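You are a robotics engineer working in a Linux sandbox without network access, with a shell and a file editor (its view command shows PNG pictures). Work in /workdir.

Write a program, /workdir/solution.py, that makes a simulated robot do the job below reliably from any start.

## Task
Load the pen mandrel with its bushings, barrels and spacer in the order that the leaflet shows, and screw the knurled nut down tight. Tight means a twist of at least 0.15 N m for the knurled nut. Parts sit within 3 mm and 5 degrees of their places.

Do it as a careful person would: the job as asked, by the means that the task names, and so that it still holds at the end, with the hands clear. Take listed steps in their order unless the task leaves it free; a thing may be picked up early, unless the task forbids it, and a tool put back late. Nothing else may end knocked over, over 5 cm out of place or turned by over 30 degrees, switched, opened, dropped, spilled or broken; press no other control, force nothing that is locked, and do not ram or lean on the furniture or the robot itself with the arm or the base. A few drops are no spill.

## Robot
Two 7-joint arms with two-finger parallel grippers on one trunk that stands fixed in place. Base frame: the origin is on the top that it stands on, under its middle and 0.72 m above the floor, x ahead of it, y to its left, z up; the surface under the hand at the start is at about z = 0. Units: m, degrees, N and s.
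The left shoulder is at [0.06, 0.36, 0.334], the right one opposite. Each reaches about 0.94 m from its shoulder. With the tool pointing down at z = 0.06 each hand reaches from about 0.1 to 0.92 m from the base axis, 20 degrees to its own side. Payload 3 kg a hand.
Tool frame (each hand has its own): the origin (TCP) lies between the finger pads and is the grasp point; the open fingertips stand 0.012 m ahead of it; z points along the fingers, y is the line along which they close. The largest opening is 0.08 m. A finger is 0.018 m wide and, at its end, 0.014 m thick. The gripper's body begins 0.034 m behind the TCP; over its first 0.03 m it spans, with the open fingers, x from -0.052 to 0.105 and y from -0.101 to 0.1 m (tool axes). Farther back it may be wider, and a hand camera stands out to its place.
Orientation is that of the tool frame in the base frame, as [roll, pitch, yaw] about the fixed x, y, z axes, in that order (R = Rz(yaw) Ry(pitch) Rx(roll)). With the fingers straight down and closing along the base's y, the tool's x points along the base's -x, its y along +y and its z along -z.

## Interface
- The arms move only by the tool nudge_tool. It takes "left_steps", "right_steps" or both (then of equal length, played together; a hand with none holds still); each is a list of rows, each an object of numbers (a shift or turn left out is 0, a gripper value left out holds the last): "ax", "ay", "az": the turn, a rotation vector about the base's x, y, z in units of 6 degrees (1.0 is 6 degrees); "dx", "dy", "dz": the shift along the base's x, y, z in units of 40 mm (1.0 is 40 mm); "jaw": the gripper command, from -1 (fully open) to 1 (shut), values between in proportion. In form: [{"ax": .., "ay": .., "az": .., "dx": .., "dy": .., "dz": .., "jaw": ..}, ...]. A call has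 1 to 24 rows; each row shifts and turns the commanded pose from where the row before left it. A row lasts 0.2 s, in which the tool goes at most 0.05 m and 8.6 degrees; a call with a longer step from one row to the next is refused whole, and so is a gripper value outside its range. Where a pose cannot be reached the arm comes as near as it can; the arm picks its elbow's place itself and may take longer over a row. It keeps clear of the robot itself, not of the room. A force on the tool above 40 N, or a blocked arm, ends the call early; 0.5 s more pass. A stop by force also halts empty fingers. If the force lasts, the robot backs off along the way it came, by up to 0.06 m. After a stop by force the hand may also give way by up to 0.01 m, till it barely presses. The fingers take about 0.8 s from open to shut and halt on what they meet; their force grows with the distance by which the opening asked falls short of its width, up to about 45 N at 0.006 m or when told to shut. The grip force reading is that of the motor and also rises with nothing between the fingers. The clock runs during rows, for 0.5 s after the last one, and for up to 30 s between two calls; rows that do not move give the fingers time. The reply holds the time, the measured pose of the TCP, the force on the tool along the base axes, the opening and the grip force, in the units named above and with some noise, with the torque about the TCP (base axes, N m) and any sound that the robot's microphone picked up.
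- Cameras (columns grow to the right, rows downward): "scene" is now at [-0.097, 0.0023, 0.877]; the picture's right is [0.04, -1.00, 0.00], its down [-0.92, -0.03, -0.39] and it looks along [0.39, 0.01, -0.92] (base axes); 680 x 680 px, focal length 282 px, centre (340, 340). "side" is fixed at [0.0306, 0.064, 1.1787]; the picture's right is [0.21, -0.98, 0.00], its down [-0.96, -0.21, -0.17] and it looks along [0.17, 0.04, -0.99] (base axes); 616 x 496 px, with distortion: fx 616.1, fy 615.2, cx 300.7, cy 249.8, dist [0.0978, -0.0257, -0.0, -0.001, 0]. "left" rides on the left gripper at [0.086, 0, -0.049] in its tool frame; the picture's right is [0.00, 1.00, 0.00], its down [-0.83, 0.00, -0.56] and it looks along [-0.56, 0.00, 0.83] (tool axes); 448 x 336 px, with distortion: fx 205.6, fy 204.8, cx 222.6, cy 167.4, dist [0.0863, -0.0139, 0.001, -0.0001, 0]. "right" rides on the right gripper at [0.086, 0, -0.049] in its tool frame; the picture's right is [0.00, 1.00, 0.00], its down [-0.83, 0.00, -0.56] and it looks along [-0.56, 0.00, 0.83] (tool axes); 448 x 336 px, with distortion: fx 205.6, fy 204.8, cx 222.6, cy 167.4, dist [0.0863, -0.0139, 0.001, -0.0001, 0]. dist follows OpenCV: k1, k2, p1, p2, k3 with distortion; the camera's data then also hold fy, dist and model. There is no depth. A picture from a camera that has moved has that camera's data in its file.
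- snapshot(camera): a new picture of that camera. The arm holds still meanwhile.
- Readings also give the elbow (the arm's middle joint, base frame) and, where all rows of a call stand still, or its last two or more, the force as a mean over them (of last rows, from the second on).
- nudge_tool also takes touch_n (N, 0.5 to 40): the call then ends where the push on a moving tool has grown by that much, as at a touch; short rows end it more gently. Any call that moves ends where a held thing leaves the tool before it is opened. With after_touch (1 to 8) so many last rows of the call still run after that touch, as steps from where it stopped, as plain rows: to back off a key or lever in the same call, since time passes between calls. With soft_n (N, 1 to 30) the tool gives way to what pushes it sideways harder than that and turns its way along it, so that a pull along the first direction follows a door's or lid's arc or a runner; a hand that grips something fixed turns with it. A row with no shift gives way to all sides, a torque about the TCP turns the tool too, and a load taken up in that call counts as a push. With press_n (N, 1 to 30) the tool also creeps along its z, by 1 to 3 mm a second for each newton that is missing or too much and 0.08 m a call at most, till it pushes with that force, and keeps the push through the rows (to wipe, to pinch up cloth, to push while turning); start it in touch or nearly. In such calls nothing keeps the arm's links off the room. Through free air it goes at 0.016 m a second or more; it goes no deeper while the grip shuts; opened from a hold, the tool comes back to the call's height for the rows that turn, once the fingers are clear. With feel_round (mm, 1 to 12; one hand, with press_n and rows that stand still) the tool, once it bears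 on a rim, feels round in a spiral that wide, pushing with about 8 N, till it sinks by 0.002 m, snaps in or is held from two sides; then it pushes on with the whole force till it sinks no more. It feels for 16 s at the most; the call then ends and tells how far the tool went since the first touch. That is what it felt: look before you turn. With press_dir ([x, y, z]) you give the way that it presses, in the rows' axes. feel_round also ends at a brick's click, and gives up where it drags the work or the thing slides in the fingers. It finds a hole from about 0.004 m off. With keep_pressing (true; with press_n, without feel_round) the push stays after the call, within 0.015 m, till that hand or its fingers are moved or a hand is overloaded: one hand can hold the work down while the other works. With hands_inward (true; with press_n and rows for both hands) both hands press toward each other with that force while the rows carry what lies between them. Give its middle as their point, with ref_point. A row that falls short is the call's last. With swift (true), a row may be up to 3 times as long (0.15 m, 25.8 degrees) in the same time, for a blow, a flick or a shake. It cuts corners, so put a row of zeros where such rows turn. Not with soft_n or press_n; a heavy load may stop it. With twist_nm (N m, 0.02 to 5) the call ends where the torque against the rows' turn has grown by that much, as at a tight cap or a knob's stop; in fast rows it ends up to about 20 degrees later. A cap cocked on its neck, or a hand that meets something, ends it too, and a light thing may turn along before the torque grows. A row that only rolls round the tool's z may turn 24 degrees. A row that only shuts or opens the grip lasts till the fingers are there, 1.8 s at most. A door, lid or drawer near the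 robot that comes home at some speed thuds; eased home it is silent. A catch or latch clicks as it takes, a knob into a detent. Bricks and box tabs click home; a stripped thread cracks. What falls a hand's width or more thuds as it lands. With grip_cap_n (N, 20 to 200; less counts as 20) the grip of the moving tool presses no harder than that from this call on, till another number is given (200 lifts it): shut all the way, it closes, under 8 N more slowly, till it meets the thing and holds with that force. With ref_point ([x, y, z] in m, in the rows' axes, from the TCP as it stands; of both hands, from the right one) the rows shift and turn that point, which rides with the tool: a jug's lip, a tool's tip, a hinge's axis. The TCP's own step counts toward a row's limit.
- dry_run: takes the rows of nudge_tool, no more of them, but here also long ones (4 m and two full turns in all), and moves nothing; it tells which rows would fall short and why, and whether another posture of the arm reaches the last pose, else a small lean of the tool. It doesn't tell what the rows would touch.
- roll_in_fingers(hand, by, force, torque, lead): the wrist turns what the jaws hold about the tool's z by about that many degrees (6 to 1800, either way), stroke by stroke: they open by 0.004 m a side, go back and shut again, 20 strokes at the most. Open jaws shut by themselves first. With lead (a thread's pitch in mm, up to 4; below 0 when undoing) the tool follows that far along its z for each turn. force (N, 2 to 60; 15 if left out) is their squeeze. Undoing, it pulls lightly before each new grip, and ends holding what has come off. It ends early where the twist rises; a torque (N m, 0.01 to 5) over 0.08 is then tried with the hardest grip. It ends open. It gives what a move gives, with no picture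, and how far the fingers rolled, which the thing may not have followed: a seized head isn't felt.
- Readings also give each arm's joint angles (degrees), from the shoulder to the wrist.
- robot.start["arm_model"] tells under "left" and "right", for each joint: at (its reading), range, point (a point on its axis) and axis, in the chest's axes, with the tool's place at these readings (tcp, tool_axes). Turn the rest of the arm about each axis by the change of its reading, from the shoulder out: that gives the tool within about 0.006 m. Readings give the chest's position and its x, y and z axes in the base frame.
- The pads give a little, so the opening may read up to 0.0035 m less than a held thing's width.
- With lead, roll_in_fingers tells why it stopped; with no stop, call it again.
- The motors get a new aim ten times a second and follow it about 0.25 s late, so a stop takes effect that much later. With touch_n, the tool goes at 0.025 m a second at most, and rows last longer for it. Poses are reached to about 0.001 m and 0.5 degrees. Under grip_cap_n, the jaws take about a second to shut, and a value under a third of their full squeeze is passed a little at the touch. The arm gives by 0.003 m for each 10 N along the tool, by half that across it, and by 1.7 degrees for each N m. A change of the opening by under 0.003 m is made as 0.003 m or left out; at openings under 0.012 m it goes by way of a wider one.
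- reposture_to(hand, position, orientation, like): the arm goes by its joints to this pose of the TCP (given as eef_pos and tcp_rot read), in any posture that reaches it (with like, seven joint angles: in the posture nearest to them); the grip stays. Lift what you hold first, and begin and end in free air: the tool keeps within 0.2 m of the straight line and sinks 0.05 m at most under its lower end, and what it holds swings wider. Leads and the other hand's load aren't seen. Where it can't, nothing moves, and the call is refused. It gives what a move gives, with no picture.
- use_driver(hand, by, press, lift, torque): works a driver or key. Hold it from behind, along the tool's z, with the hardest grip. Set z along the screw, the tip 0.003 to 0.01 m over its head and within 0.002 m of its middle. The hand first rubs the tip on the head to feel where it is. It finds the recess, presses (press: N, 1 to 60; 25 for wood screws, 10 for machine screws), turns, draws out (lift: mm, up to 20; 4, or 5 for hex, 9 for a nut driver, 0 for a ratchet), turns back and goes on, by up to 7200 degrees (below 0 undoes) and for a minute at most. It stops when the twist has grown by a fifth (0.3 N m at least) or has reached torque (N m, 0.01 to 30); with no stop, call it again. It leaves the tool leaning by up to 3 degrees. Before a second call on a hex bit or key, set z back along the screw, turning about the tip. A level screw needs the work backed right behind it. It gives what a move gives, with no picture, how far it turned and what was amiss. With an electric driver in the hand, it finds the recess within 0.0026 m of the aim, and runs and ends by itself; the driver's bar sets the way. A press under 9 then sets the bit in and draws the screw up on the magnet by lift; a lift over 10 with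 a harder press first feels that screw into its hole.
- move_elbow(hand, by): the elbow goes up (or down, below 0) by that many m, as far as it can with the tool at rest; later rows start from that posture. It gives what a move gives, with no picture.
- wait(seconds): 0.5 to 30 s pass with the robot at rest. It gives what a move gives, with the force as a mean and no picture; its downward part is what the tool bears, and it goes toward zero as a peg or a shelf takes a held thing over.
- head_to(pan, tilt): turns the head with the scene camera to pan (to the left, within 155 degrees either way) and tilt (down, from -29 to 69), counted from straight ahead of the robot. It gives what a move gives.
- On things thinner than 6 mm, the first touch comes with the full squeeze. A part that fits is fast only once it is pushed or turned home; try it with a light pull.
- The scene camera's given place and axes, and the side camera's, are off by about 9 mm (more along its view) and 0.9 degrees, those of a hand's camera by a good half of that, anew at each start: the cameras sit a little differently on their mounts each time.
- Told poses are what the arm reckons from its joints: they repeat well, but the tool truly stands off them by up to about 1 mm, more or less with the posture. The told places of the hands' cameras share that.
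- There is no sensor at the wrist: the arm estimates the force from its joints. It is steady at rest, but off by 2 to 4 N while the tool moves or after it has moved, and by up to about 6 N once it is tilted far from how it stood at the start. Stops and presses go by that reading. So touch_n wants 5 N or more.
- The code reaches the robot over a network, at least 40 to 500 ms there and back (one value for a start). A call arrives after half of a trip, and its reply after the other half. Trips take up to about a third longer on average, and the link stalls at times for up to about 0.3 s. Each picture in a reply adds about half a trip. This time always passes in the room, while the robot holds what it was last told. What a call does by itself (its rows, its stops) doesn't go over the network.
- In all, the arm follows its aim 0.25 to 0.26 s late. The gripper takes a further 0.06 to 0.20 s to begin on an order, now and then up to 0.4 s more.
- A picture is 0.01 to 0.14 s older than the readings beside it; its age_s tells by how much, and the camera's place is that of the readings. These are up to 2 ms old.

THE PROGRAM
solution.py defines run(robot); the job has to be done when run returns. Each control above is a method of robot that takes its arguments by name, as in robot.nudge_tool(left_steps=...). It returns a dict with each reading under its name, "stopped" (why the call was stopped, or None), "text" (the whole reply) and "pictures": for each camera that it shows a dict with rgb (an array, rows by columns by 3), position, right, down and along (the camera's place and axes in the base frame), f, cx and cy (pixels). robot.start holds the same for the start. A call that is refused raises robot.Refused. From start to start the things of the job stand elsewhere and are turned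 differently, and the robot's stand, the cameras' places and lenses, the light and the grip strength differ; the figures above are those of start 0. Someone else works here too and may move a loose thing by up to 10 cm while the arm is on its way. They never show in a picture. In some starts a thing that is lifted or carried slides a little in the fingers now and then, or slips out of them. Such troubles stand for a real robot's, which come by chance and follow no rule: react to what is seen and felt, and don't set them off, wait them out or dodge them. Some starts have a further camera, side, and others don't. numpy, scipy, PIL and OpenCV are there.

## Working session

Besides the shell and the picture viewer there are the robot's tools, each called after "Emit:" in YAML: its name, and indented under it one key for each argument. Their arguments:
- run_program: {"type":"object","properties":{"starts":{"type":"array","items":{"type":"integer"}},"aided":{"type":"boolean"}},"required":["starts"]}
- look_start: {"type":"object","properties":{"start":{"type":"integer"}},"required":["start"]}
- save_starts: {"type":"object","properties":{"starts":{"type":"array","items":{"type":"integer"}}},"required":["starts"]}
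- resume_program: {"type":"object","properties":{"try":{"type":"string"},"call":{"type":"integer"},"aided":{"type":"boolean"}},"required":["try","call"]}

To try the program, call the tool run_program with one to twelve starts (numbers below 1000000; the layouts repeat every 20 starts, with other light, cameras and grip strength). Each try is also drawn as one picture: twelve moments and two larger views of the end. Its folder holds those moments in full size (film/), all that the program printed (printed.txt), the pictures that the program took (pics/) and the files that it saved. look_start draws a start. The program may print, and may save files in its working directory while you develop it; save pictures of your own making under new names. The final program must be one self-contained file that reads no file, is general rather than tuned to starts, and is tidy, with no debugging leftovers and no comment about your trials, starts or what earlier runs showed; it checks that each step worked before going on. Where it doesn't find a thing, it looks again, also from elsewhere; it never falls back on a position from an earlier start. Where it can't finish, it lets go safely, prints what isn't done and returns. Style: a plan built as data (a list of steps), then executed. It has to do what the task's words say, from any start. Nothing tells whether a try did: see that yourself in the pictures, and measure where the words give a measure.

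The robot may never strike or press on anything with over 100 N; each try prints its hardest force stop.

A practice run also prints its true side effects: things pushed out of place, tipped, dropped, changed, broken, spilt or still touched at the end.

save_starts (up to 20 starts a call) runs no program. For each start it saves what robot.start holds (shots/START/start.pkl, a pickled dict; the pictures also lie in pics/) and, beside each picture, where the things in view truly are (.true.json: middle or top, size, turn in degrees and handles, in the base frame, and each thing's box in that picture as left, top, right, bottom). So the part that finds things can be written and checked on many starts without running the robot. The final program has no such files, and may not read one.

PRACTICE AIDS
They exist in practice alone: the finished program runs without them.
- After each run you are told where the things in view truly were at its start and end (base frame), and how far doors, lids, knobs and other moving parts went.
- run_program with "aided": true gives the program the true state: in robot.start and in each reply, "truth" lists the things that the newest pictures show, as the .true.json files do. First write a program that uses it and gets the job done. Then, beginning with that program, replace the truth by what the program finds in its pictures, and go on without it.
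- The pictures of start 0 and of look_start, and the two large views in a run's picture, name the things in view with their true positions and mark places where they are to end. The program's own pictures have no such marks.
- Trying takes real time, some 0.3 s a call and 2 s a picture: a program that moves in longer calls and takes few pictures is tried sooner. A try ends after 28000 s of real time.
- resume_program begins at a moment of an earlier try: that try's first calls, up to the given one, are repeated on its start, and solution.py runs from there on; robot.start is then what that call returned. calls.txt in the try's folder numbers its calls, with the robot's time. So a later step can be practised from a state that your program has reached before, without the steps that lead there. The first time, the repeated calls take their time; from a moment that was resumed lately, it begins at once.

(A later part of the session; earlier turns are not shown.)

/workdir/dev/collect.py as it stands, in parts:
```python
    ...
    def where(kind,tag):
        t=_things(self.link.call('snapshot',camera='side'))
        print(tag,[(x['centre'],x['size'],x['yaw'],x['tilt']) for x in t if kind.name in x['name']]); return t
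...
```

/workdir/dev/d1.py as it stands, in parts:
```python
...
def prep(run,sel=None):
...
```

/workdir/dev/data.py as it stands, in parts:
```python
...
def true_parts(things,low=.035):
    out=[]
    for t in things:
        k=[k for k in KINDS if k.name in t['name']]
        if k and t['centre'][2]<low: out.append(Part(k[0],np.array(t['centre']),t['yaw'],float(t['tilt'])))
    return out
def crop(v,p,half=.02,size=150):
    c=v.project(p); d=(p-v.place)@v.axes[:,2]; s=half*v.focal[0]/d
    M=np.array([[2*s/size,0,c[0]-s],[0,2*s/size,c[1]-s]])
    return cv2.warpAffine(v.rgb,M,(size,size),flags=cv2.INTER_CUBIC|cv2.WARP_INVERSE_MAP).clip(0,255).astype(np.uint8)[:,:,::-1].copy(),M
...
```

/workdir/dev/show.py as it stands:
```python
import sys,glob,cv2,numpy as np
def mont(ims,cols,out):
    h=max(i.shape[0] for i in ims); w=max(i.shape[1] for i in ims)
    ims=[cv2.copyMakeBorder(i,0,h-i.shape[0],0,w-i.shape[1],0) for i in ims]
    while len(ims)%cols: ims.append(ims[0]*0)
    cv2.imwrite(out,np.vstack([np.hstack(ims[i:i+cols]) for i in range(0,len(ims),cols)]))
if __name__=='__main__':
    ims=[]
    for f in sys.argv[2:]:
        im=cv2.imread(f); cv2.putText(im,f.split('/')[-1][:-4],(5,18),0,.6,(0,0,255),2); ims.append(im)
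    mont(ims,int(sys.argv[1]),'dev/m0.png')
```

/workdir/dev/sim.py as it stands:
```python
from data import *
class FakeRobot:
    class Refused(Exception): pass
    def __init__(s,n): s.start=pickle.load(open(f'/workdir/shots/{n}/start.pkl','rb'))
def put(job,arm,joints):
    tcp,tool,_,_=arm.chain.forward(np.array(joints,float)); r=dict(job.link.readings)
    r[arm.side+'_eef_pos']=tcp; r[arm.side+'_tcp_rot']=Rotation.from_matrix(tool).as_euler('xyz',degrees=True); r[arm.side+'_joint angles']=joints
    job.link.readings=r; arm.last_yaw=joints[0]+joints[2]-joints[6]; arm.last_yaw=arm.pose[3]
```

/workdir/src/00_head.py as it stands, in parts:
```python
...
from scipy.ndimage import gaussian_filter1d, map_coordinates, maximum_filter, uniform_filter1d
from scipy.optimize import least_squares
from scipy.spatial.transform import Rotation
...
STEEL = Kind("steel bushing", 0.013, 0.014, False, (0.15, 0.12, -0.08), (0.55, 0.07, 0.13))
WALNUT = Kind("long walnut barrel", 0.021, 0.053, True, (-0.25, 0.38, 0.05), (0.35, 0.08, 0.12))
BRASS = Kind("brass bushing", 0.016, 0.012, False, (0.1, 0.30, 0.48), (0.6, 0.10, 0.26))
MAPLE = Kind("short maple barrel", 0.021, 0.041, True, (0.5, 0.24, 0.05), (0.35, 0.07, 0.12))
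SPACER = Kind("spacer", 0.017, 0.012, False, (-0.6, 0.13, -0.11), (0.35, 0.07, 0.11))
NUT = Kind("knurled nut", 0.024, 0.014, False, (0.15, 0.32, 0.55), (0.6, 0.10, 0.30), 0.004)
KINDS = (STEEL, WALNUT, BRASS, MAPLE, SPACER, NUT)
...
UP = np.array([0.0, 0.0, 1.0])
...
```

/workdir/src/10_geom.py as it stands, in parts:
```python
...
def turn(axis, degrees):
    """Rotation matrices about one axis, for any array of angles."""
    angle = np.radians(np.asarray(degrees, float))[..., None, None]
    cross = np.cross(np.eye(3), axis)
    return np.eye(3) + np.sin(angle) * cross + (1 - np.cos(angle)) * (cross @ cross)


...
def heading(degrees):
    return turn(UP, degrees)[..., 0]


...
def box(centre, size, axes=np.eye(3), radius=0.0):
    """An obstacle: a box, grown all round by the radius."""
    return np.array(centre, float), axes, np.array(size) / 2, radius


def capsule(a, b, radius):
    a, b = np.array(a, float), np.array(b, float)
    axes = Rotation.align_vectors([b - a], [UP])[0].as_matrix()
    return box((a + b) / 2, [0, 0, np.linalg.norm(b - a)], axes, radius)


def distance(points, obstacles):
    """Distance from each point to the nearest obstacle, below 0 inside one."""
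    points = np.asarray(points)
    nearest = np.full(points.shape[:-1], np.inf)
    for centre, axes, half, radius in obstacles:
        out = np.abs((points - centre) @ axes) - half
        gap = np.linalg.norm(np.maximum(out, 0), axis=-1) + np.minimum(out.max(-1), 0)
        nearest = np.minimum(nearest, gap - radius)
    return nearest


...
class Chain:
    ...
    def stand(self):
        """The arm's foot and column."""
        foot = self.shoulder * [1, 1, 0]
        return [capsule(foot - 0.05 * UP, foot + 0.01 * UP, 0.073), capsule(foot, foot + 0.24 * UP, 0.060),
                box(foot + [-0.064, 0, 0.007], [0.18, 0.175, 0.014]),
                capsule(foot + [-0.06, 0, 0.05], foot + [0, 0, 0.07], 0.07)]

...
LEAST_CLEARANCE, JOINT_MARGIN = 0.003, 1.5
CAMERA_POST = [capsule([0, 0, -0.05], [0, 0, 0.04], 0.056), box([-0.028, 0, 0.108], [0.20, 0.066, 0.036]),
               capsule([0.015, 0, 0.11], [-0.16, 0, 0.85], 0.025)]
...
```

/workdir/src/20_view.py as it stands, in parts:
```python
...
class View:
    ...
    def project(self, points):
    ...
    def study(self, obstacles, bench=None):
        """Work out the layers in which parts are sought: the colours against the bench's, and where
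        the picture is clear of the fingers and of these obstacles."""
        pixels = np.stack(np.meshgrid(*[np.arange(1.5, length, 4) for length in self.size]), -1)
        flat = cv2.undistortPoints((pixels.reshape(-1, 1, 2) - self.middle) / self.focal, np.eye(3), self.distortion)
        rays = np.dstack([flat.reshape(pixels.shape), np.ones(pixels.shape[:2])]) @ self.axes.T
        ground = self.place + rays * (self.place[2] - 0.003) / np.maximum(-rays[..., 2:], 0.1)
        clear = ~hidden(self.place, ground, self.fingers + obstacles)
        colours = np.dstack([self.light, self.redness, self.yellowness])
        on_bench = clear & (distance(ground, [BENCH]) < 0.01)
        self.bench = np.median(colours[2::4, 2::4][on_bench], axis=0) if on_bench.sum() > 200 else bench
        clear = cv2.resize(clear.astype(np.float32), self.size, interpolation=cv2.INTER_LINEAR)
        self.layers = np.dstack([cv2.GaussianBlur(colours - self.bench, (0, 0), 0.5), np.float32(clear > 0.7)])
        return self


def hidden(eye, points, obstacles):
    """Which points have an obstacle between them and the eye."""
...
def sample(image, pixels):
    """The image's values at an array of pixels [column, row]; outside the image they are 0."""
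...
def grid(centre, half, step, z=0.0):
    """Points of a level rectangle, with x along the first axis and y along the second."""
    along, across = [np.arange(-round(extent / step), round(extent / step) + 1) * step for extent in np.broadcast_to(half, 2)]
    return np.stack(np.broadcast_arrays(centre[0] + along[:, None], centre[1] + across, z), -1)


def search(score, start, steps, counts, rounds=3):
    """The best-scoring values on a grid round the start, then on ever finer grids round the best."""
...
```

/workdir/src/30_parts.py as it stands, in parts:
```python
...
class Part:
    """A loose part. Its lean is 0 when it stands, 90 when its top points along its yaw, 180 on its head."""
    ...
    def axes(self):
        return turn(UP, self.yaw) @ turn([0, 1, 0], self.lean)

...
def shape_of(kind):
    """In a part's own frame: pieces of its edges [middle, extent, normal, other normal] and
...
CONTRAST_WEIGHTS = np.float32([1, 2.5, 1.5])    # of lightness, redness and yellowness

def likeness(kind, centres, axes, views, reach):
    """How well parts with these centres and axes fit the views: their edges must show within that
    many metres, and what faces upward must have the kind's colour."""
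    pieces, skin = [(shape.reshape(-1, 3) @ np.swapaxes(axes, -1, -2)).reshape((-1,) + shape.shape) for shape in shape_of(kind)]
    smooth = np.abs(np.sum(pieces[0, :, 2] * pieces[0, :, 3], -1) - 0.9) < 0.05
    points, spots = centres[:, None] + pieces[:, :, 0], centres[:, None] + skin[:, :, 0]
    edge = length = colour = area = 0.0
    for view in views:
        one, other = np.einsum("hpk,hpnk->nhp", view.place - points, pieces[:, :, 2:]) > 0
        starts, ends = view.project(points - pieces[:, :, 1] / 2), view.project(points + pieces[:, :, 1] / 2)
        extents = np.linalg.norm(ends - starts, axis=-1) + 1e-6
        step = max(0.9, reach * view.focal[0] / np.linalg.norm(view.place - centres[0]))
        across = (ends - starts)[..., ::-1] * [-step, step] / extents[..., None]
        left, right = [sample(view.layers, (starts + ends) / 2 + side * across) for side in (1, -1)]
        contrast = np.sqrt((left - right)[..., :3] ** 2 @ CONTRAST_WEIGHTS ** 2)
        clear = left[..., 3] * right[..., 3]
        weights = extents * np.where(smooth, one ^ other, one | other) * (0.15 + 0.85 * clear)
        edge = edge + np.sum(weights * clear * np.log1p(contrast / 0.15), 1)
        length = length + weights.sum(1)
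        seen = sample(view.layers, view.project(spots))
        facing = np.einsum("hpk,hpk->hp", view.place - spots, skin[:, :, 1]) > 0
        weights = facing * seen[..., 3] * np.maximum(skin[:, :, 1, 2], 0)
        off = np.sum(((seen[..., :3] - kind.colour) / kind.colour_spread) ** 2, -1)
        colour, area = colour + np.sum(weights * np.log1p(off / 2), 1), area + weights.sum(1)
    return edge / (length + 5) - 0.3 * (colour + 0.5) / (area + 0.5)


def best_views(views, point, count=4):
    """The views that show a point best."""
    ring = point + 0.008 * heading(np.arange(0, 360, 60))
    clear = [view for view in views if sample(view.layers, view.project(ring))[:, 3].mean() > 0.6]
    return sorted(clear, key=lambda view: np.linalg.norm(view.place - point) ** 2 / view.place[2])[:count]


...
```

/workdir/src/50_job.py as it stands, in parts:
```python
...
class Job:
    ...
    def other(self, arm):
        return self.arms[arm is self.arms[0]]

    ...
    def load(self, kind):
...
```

View /workdir/dev/m0.png

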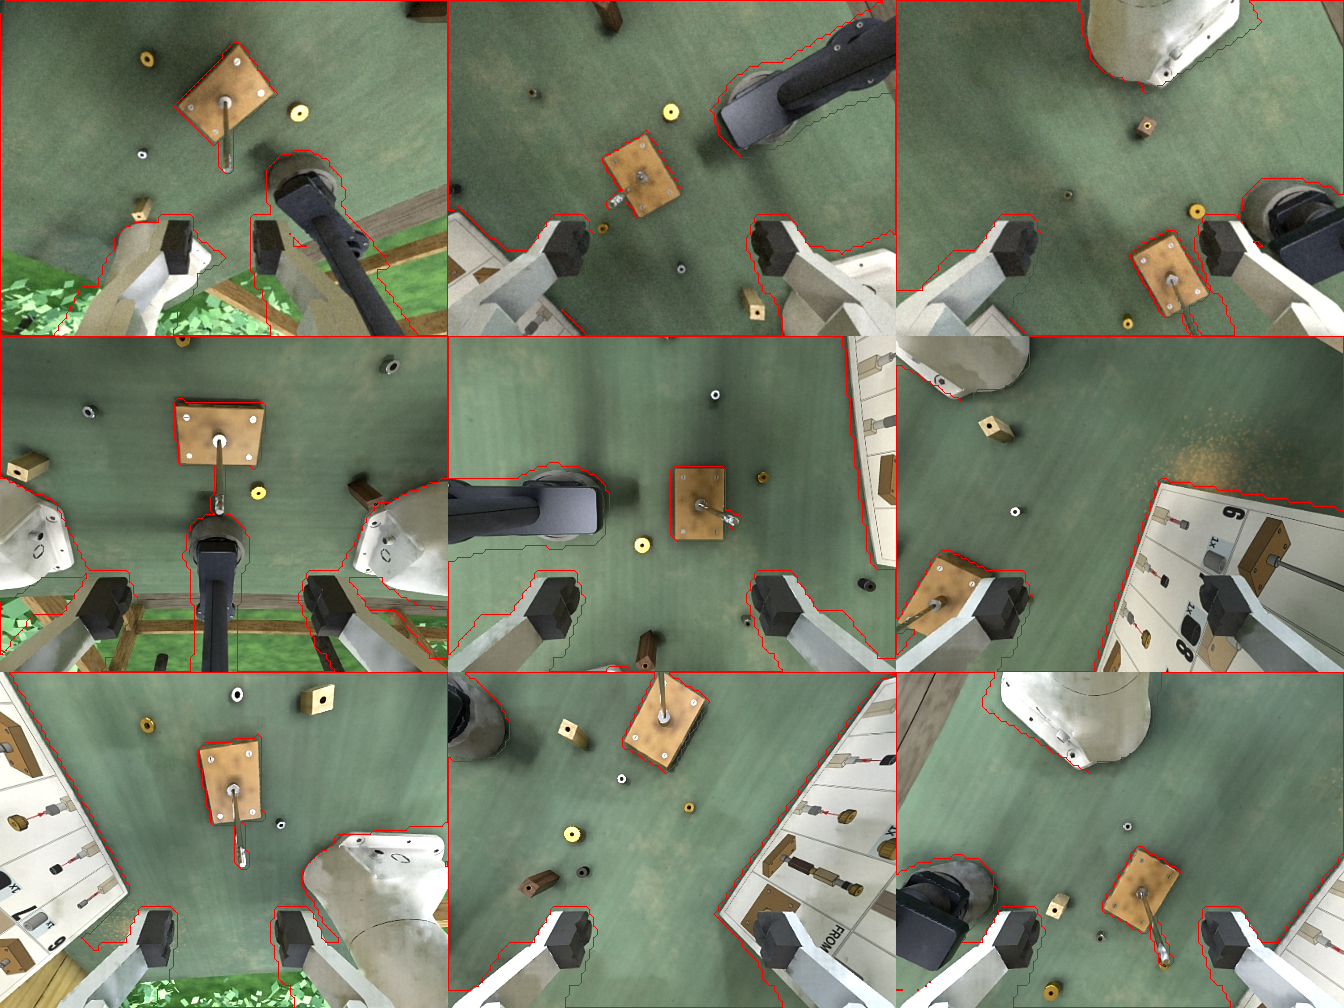

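```bash
cd /workdir; python - <<'EOF'
p='/workdir/src/20_view.py'; s=open(p).read()
s=s.replace("clear = ~hidden(self.place, ground, self.fingers + obstacles)","clear = ~hidden(self.place, ground, self.fingers + grown(obstacles, 0.003))")
open(p,'w').write(s)
p='/workdir/src/10_geom.py'; s=open(p).read()
s=s.replace('''def distance(points, obstacles):''','''def grown(obstacles, by):
    return [(centre, axes, half, radius + by) for centre, axes, half, radius in obstacles]


def distance(points, obstacles):''')
s=s.replace("box(foot + [-0.064, 0, 0.007], [0.18, 0.175, 0.014]),","box(foot + [-0.058, 0, 0.009], [0.186, 0.175, 0.018]),")
s=s.replace("capsule([0, 0, -0.05], [0, 0, 0.04], 0.056)","capsule([0, 0, -0.05], [0, 0, 0.05], 0.059)")
open(p,'w').write(s)
p='/workdir/src/30_parts.py'; s=open(p).read()
a=s.index('def best_views')
s=s[:a]+'''def best_views(views, point, count=3):
    """The views that show a point from near and from above, the best first."""
    ring = point + 0.009 * heading(np.arange(0, 360, 45))
    merits = [(view.place[2] / np.linalg.norm(view.place - point) ** 2, sample(view.layers, view.project(ring))[:, 3].mean(), view)
              for view in views if np.linalg.norm((view.place - point)[:2]) < min(0.3, 1.8 * view.place[2])]
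    return [view for merit, clear, view in sorted(merits, key=lambda m: -m[0] * m[1]) if clear > 0.7][:count]


def fit_part(part, views, span, turns=False):
    """The part moved by up to the span, and if told so turned at will, to where it fits the views best."""
    def score(reach):
        return lambda places: likeness(part.kind, np.c_[places[:, :2], np.full(len(places), part.centre[2])],
                                       turn(UP, places[:, 2]) @ turn([0, 1, 0], part.lean), views, reach)

    period = (360 if part.kind.hub else 180) if 0 < part.lean < 180 else 90 * part.kind.square
    yaw_step, count = 12 if part.kind.square else 22.5, int(np.ceil(span / 0.002))
    place, value = search(score(0.0014), [*part.centre[:2], part.yaw], [0.002, 0.002, yaw_step],
                          [count, count, int(np.ceil(period / yaw_step / 2)) if turns else int(period > 0)], 1)
    if value > 0.5:
        place, value = search(score(0.0006), place, [0.0007, 0.0007, yaw_step / 3], [2, 2, 2 * (period > 0)], 2)
    return replace(part, centre=np.r_[place[:2], part.centre[2]], yaw=place[2], score=value)


def oddness(view):
    """How much each pixel differs from its surroundings."""
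    window = 2 * int(0.04 * view.focal[0] / view.place[2] / 4) + 1
    small = np.uint8(np.clip(view.layers[2::4, 2::4, :3] * view.layers[2::4, 2::4, 3:] * 80 + 128, 0, 255))
    around = cv2.resize((np.float32(cv2.medianBlur(small, window)) - 128) / 80, view.size)
    return np.sqrt((view.layers[..., :3] - around) ** 2 @ CONTRAST_WEIGHTS ** 2)


def find_spots(views, points):
    """The points of a grid, 2 mm apart, at which something small stands out in the views; the clearest first."""
    total = weight = 0.0
    for view in views:
        pixels = view.project(points)
        clear = sample(view.layers, pixels)[..., 3] * (view.place[2] / np.linalg.norm(points - view.place, axis=-1)) ** 3
        total, weight = total + clear * np.minimum(sample(oddness(view), pixels), 0.8), weight + clear
    total, weight = [cv2.GaussianBlur(layer, (0, 0), 1.6) for layer in (total, weight)]
    odd = cv2.GaussianBlur(total / (weight + 0.15), (0, 0), 1.2)
    peaks = (odd == maximum_filter(odd, 9)) & (odd > 0.17)
    return points[peaks][np.argsort(-odd[peaks])]


def guesses_at(spot, floor, kinds, views):
    """Parts of each kind and in each posture that might be at a spot, fitted to the views."""
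    views = best_views(views, spot)
    if not views:
        return []
    patch = grid(spot, 0.004, 0.002, spot[2])
    colour = np.median([sample(view.layers, view.project(patch)) for view in views], axis=(0, 1, 2))
    guesses = []
    for kind in kinds:
        if np.linalg.norm(((colour[:3] - kind.colour) / kind.colour_spread)[1:]) < 3.2:
            for lean in (0, 90, 180)[:2 + bool(kind.hub)]:
                rest = np.r_[spot[:2], floor + (kind.width if lean == 90 else kind.height) / 2]
                guesses.append(fit_part(Part(kind, rest, 0, lean), views, 0.016 if kind.square else 0.006, True))
    return guesses


LEAST_SCORE, UNSEEN_SCORE, KNOWN_BONUS, STANDING_BONUS = 0.7, 1.1, 0.25, 0.08


def find_parts(views, points, wanted, known):
    """The loose parts of the wanted kinds: those known before, where the views bear them out or
    don't show their places, and those newly seen at the points of a grid."""
    ranked = []
    for part in known:
        showing = best_views(views, part.centre)
        part = fit_part(part, showing, 0.004) if showing else part
        ranked.append((part.score + KNOWN_BONUS if showing else UNSEEN_SCORE, part))
    for spot in find_spots(views, points):
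        if not any(part.score > 1.25 and distance(spot, [part.obstacle]) < 0.002 for _, part in ranked[len(known):]):
            ranked += [(guess.score + STANDING_BONUS * (guess.lean == 0), guess)
                       for guess in guesses_at(spot, spot[2] - 0.010, set(wanted), views)]
    parts, missing = [], list(wanted)
    for rank, part in sorted(ranked, key=lambda entry: -entry[0]):
        core = part.centre + np.outer([-0.3, 0, 0.3], part.axes[:, 2]) * part.kind.height
        free = distance(core, [other.obstacle for other in parts]).min() > part.kind.width / 4
        if rank > LEAST_SCORE and free and part.kind in missing:
            parts.append(part)
            missing.remove(part.kind)
    return parts
'''
open(p,'w').write(s)
EOF
cat > dev/d3.py <<'EOF'
from d1 import *
ALL=[STEEL,STEEL,WALNUT,BRASS,MAPLE,SPACER,NUT]; G=grid([.27,0],[.38,.55],.002,.01)
def short(p): return '%s%d(%.0f,%.0f) %.2f'%(p.kind.name[:5],p.lean,*p.centre[:2]*1e3,p.score)
def match(p,T): return [t for t in T if t.kind is p.kind and np.linalg.norm((t.centre-p.centre)[:2])<.005 and abs(t.lean-p.lean)<30]
if __name__=='__main__':
  for run in sys.argv[1:] or RUNS:
    job,V,study=prep(run); n=[i for i,v in enumerate(V) if v.who=='pick'][0]; t=time.time()
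    W=[study(v) for v in V[:n]]; T=[p for v in W for p in true_parts(v.truth)]
    P=find_parts(W,G,ALL*3,[])
    print(run,'%.0fs'%(time.time()-t),'OK',*['%s %.2f'%(p.kind.name[:3],p.score) for p in P if match(p,T)],'FALSE',*[short(p) for p in P if not match(p,T)])
EOF
(python dev/d3.py 008_start0 008_start1 009_start2 009_start3 009_start6 > /tmp/a.txt 2>&1 & python dev/d3.py 009_start8 009_start11 009_start13 009_start15 009_start19 > /tmp/b.txt 2>&1; wait); cat /tmp/a.txt /tmp/b.txt
```

```text
008_start0 11s OK knu 1.70 bra 1.69 ste 1.60 sho 1.48 spa 1.33 lon 1.21 ste 1.16 FALSE knurl90(525,-465) 0.80
008_start1 6s OK knu 1.61 bra 1.52 ste 1.45 spa 1.41 sho 1.34 ste 1.28 lon 1.18 FALSE
009_start2 11s OK knu 1.56 bra 1.55 sho 1.33 lon 1.29 ste 1.17 ste 1.01 FALSE long 90(389,-544) 1.09 steel0(262,-20) 1.00
009_start3 7s OK knu 1.76 bra 1.76 ste 1.48 sho 1.41 spa 1.39 ste 1.11 lon 0.96 FALSE
009_start6 11s OK sho 1.65 bra 1.63 knu 1.60 ste 1.42 ste 1.33 lon 1.19 spa 1.12 FALSE brass90(500,-461) 0.88 brass90(465,-460) 0.79 long 90(390,-546) 0.77
009_start8 10s OK bra 1.71 knu 1.65 ste 1.37 lon 1.26 sho 1.26 ste 1.13 spa 1.13 FALSE long 90(389,-544) 0.78
009_start11 10s OK bra 1.97 knu 1.88 ste 1.53 sho 1.48 ste 1.46 spa 1.44 lon 1.37 FALSE long 90(388,-544) 0.91 brass0(502,-461) 0.77 brass90(313,397) 0.81
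009_start13 11s OK knu 1.71 bra 1.62 sho 1.36 lon 1.25 ste 1.23 ste 1.20 spa 1.11 FALSE long 90(389,-546) 0.94 brass90(500,-463) 0.78 brass90(464,-462) 0.71
009_start15 9s OK bra 1.62 knu 1.46 sho 1.45 spa 1.37 ste 1.36 lon 1.23 ste 1.21 FALSE
009_start19 10s OK bra 1.64 sho 1.63 ste 1.59 knu 1.53 ste 1.49 lon 1.32 spa 1.31 FALSE long 90(388,-544) 0.89 brass90(556,-459) 0.88 long 90(435,-562) 0.86 brass90(499,-460) 0.84
```

```bash
cd /workdir; cat > dev/v6.py <<'EOF'
from d3 import *
def draw(v,p,half=None,size=220):
    im,A=crop(v,p.centre,half or (.04 if p.kind.square else .02),size); im=np.uint8(np.clip(im*1.4,0,255)).copy()
    pc=shape_of(p.kind)[0]@p.axes.T; P=p.centre+pc[:,0]; f=np.einsum('pk,pnk->np',v.place-P,pc[:,2:])>0
    sm=abs((pc[:,2]*pc[:,3]).sum(-1)-.9)<.05; vis=np.where(sm,f[0]^f[1],f[0]|f[1])
    for u in (v.project(P[vis])-A[:,2])/A[0,0]: cv2.circle(im,tuple(np.int32(u)),1,(0,0,255),-1)
    cv2.putText(im,'%d %s'%(v.n,short(p)),(2,12),0,.38,(255,255,0),1); return im
if __name__=='__main__':
  ims=[]
  for run,spot in (('009_start2',(.262,-.02)),('009_start3',(.15,-.26))):
    job,V,study=prep(run); n=[i for i,v in enumerate(V) if v.who=='pick'][0]
    W=[study(v) for v in V[:n]]; T=[p for v in W for p in true_parts(v.truth)]
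    t=min(T,key=lambda p:np.linalg.norm(p.centre[:2]-spot)); s=t.centre*[1,1,0]+.01*UP
    Gs=sorted(guesses_at(s,0,KINDS,W),key=lambda g:-g.score); print([short(g) for g in Gs])
    for g in Gs[:2]: ims+=[draw(v,g) for v in best_views(W,s)]
  mont(ims,6,'dev/m0.png')
EOF
python dev/v6.py
```

```text
['steel0(262,-20) 1.00', 'steel90(261,-20) 0.95', 'space0(262,-20) 0.92', 'space90(261,-19) 0.74', 'brass0(261,-20) 0.70', 'brass90(261,-19) 0.48', 'knurl90(265,-21) 0.28', 'knurl180(263,-19) 0.27', 'knurl0(263,-19) 0.20', 'short0(267,-21) -0.06', 'short90(265,-33) -0.09']
['long 0(119,-224) 1.19', 'short0(119,-225) 0.76', 'brass90(121,-218) 0.75', 'knurl90(120,-217) 0.72', 'knurl0(117,-223) 0.66', 'knurl180(117,-223) 0.61', 'brass0(115,-218) 0.58', 'steel90(120,-218) 0.57', 'long 90(116,-226) 0.53', 'short90(112,-226) 0.45', 'steel0(126,-218) 0.34']
```

View /workdir/dev/m0.png

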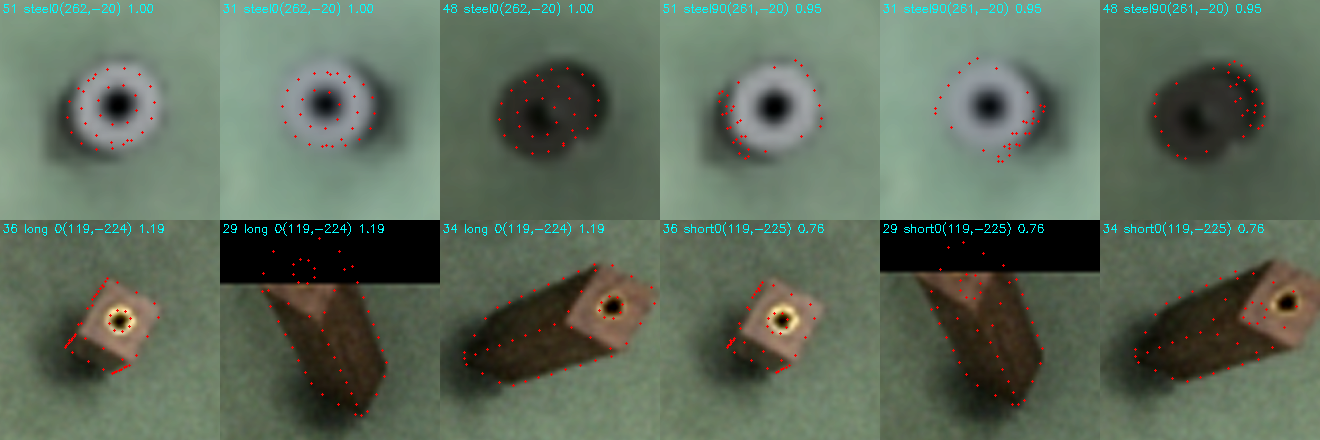

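```bash
cd /workdir; python - <<'EOF'
p='/workdir/src/30_parts.py'; s=open(p).read()
a=s.index('def likeness'); b=s.index('def best_views')
s=s[:a]+'''def likeness(kind, centres, axes, views, reach):
    """How well parts with these centres and axes fit the views: their edges must show within that
    many metres, what faces upward must have the kind's colour, and round them must be the bench's."""
    pieces, skin = [(shape.reshape(-1, 3) @ np.swapaxes(axes, -1, -2)).reshape((-1,) + shape.shape) for shape in shape_of(kind)]
    smooth = np.abs(np.sum(pieces[0, :, 2] * pieces[0, :, 3], -1) - 0.9) < 0.05
    points, spots = centres[:, None] + pieces[:, :, 0], centres[:, None] + skin[:, :, 0]
    sums = np.zeros((3, 2, len(centres)))
    for view in views:
        one, other = np.einsum("hpk,hpnk->nhp", view.place - points, pieces[:, :, 2:]) > 0
        starts, ends = view.project(points - pieces[:, :, 1] / 2), view.project(points + pieces[:, :, 1] / 2)
        middles, lengths = (starts + ends) / 2, np.linalg.norm(ends - starts, axis=-1) + 1e-6
        outward = (ends - starts)[..., ::-1] * [-1, 1] / lengths[..., None]
        outward *= np.sign(np.sum(outward * (middles - view.project(centres)[:, None]), -1, keepdims=True))
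        step = max(0.9, reach * view.focal[0] / np.linalg.norm(view.place - centres[0]))
        inner, outer, beyond = [sample(view.layers, middles + out * outward) for out in (-step, step, step + 1.5)]
        clear = inner[..., 3] * outer[..., 3]
        contrast = np.sqrt((inner - outer)[..., :3] ** 2 @ CONTRAST_WEIGHTS ** 2)
        tint = np.sqrt(beyond[..., 1:3] ** 2 @ CONTRAST_WEIGHTS[1:] ** 2)
        seen = sample(view.layers, view.project(spots))
        facing = np.einsum("hpk,hpk->hp", view.place - spots, skin[:, :, 1]) > 0
        miss = np.sum(((seen[..., :3] - kind.colour) / kind.colour_spread) ** 2, -1)
        for total, values, weights in zip(sums, (clear * np.log1p(contrast / 0.15), np.minimum(tint, 0.35), np.log1p(miss / 2) - 1), (
                lengths * np.where(smooth, one ^ other, one | other) * (0.15 + 0.85 * clear),
                lengths * (one ^ other) * beyond[..., 3], facing * seen[..., 3] * np.maximum(skin[:, :, 1, 2], 0))):
            total += np.sum(values * weights, 1), weights.sum(1)
    edges, tint, miss = sums[:, 0] / (sums[:, 1] + [[5], [1], [0.5]])
    return edges - 1.0 * tint - 0.3 * miss - 0.2


'''+s[b:]
a=s.index('    parts, missing = [], list(wanted)')
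s=s[:a]+'''    places = []     # for each place, the best guess of each kind
    for rank, part in sorted(ranked, key=lambda entry: -entry[0]):
        core = part.centre + np.outer([-0.3, 0, 0.3], part.axes[:, 2]) * part.kind.height
        taken = [guesses for leader, guesses in places if distance(core, [leader.obstacle]).min() < part.kind.width / 4]
        if not taken:
            places.append((part, {}))
        (taken[0] if taken else places[-1][1]).setdefault(part.kind, (rank, part))
    gains = np.array([[max(guesses.get(kind, [0])[0] - LEAST_SCORE, 0) for _, guesses in places] for kind in wanted])
    return [places[place][1][wanted[slot]][1] for slot, place in zip(*linear_sum_assignment(gains, maximize=True))
            if gains[slot, place] > 0]
'''
open(p,'w').write(s)
p='/workdir/src/00_head.py'; s=open(p).read()
s=s.replace("import least_squares","import least_squares, linear_sum_assignment").replace("(-0.6, 0.13, -0.11), (0.35,","(-0.5, 0.13, -0.11), (0.45,")
open(p,'w').write(s)
EOF
cat > dev/d4.py <<'EOF'
from d3 import *
from v6 import draw
bad=[]; tot=0
for run in sys.argv[2:]:
    job,V,study=prep(run); n=[i for i,v in enumerate(V) if v.who=='pick'][0]; t=time.time(); log=[]
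    for v in V[n:]:
        if v.r['held'] or v.tcp[2]<.1: continue
        study(v); T=true_parts(v.truth); P=find_parts([v],G,ALL,[])
        S=[t for t in T if best_views([v],t.centre)]; tot+=len(S)
        for p in P:
            if not match(p,T): log.append('%d FALSE %s'%(v.n,short(p))); bad.append(draw(v,p,size=150))
        for t_ in S:
            if not any(match(p,[t_]) for p in P): log.append('%d miss %s'%(v.n,short(t_))); bad.append(draw(v,t_,size=150))
    print(run,tot,'%.0fs'%(time.time()-t),'; '.join(log))
pickle.dump(bad,open(f'/tmp/bad{sys.argv[1]}.pkl','wb'))
EOF
(python dev/d3.py 008_start0 008_start1 009_start2 009_start3 009_start6 > /tmp/a.txt 2>&1 & python dev/d3.py 009_start8 009_start11 009_start13 009_start15 009_start19 > /tmp/b.txt 2>&1; wait); cat /tmp/a.txt /tmp/b.txt
(python dev/d4.py 0 009_start2 009_start6 009_start8 009_start11 > /tmp/a.txt 2>&1 & python dev/d4.py 1 009_start3 009_start13 009_start15 009_start19 > /tmp/b.txt 2>&1; wait); cat /tmp/a.txt /tmp/b.txt | cut -c1-1500
```

```text
008_start0 11s OK ste 1.60 ste 1.20 lon 1.20 bra 1.74 sho 1.49 spa 1.39 knu 1.74 FALSE
008_start1 7s OK ste 1.48 ste 1.28 lon 1.18 bra 1.57 sho 1.38 spa 1.46 knu 1.54 FALSE
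009_start2 12s OK ste 1.21 ste 1.04 lon 1.31 bra 1.59 sho 1.31 spa 1.05 knu 1.50 FALSE long 90(389,-544) 0.85
009_start3 6s OK ste 1.53 ste 1.14 lon 0.98 bra 1.78 sho 1.47 spa 1.43 knu 1.64 FALSE
009_start6 12s OK ste 1.48 ste 1.38 lon 1.20 bra 1.59 sho 1.63 spa 1.16 knu 1.61 FALSE brass90(500,-460) 0.73
009_start8 12s OK ste 1.40 ste 1.17 lon 1.29 bra 1.69 sho 1.26 spa 1.23 knu 1.65 FALSE
009_start11 12s OK ste 1.58 ste 1.48 lon 1.41 bra 1.99 sho 1.49 spa 1.49 knu 1.94 FALSE
009_start13 14s OK ste 1.28 ste 1.26 lon 1.31 bra 1.61 sho 1.34 spa 1.19 knu 1.70 FALSE
009_start15 10s OK ste 1.42 ste 1.26 lon 1.23 bra 1.60 sho 1.47 spa 1.44 knu 1.37 FALSE
009_start19 13s OK ste 1.64 ste 1.52 lon 1.35 bra 1.64 sho 1.67 spa 1.39 knu 1.53 FALSE brass90(556,-459) 0.74
009_start2 191 65s 88 FALSE steel90(121,-97) 0.79; 90 FALSE knurl90(194,59) 1.12; 90 miss knurl0(195,65) 0.00; 176 FALSE knurl90(358,-65) 0.74; 187 miss steel0(454,-229) 0.00; 189 miss steel0(454,-229) 0.00; 193 miss brass0(319,-61) 0.00; 257 miss space0(238,41) 0.00
009_start6 286 31s 61 FALSE knurl90(332,76) 1.08; 61 miss knurl0(338,77) 0.00; 77 FALSE brass90(176,32) 0.85; 93 FALSE brass90(502,-461) 0.77; 122 FALSE brass90(502,-461) 0.81
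009_start8 288 2s 57 FALSE brass90(360,187) 0.88
009_start11 301 5s 71 FALSE steel0(640,-37) 0.65; 81 FALSE knurl90(124,52) 1.39; 81 miss knurl0(123,58) 0.00
009_start3 97 33s 81 FALSE steel0(439,-182) 0.98; 81 miss steel90(439,-184) 0.00; 108 FALSE short90(194,-149) 1.02; 108 miss long 90(189,-148) 0.00; 110 FALSE short90(194,-149) 1.02; 110 miss long 90(189,-148) 0.00; 114 FALSE knurl90(116,-69) 1.27; 114 miss knurl0(111,-66) 0.00; 137 FALSE steel90(129,253) 0.71; 164 FALSE steel90(128,251) 0.70; 177 FALSE steel0(437,-186) 0.95; 177 miss steel90(439,-184) 0.00
009_start13 202 41s 103 FALSE steel0(269,-174) 1.06; 103 miss steel90(270,-178) 0.00; 105 FALSE steel0(269,-174) 1.05; 105 miss steel90(270,-178) 0.00; 107 FALSE steel90(325,181) 0.77; 109 miss short0(336,155) 0.00; 117 FALSE steel90(252,23) 1.26; 117 miss steel0(253,29) 0.00; 135 FALSE steel90(342,140) 0.75; 144 FALSE steel0(268,-177) 0.91; 144 miss steel90(270,-178) 0.00; 146 FALSE steel0(271,-177) 1.03; 146 miss steel90(270,-178) 0.00; 148 FALSE steel0(270,-180) 1.04; 148 miss steel90(270,-178) 0.00; 158 FALSE steel0(268,-173) 0.93; 158 FALSE brass90(359,168) 0.76; 158 miss steel90(270,-178) 0.00; 172 FALSE steel0(268,-176) 0.97; 172 miss steel90(270,-178) 0.00; 176 FALSE steel0(268,-180) 1.01; 176 miss steel90(270,-178) 0.00
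009_start15 309 40s 80 FALSE steel90(262,17) 1.25; 80 miss brass0(264,18) 0.00; 114 FALSE knurl0(183,99) 0.73; 142 FALSE knurl0(183,99) 0.73; 144 FALSE steel90(192,97) 0.80
009_start19 426 40s 73 FALSE knurl90(216,-73) 1.30; 73 miss knurl0(209,-68) 0.00; 106 miss steel90(185,242) 0.00; 108 FALSE steel90(124,64) 0.80; 110 miss steel90(185,242) 0.00; 113 FALSE brass90(141,43) 0.98; 113 miss steel90(185,242) 0.00; 121 miss steel90(185,242) 0.00; 126 FALSE steel90(271,-463) 0.71; 135 miss steel90(185,242) 0.00; 138 FALSE steel90(124,64) 0.81; 142 FALSE brass90(141,44) 0.94; 142 miss steel90(185,242) 0.00; 149 miss steel90(185,242) 0.00
```

```bash
cd /workdir; python - <<'EOF'
import pickle,sys; sys.path.insert(0,'dev')
from show import mont
b=pickle.load(open('/tmp/bad0.pkl','rb'))+pickle.load(open('/tmp/bad1.pkl','rb')); print(len(b))
idx=[i for i in range(len(b))]
mont(b[:44]+b[-19:],9,'dev/m0.png')
EOF
```

```text
70
```

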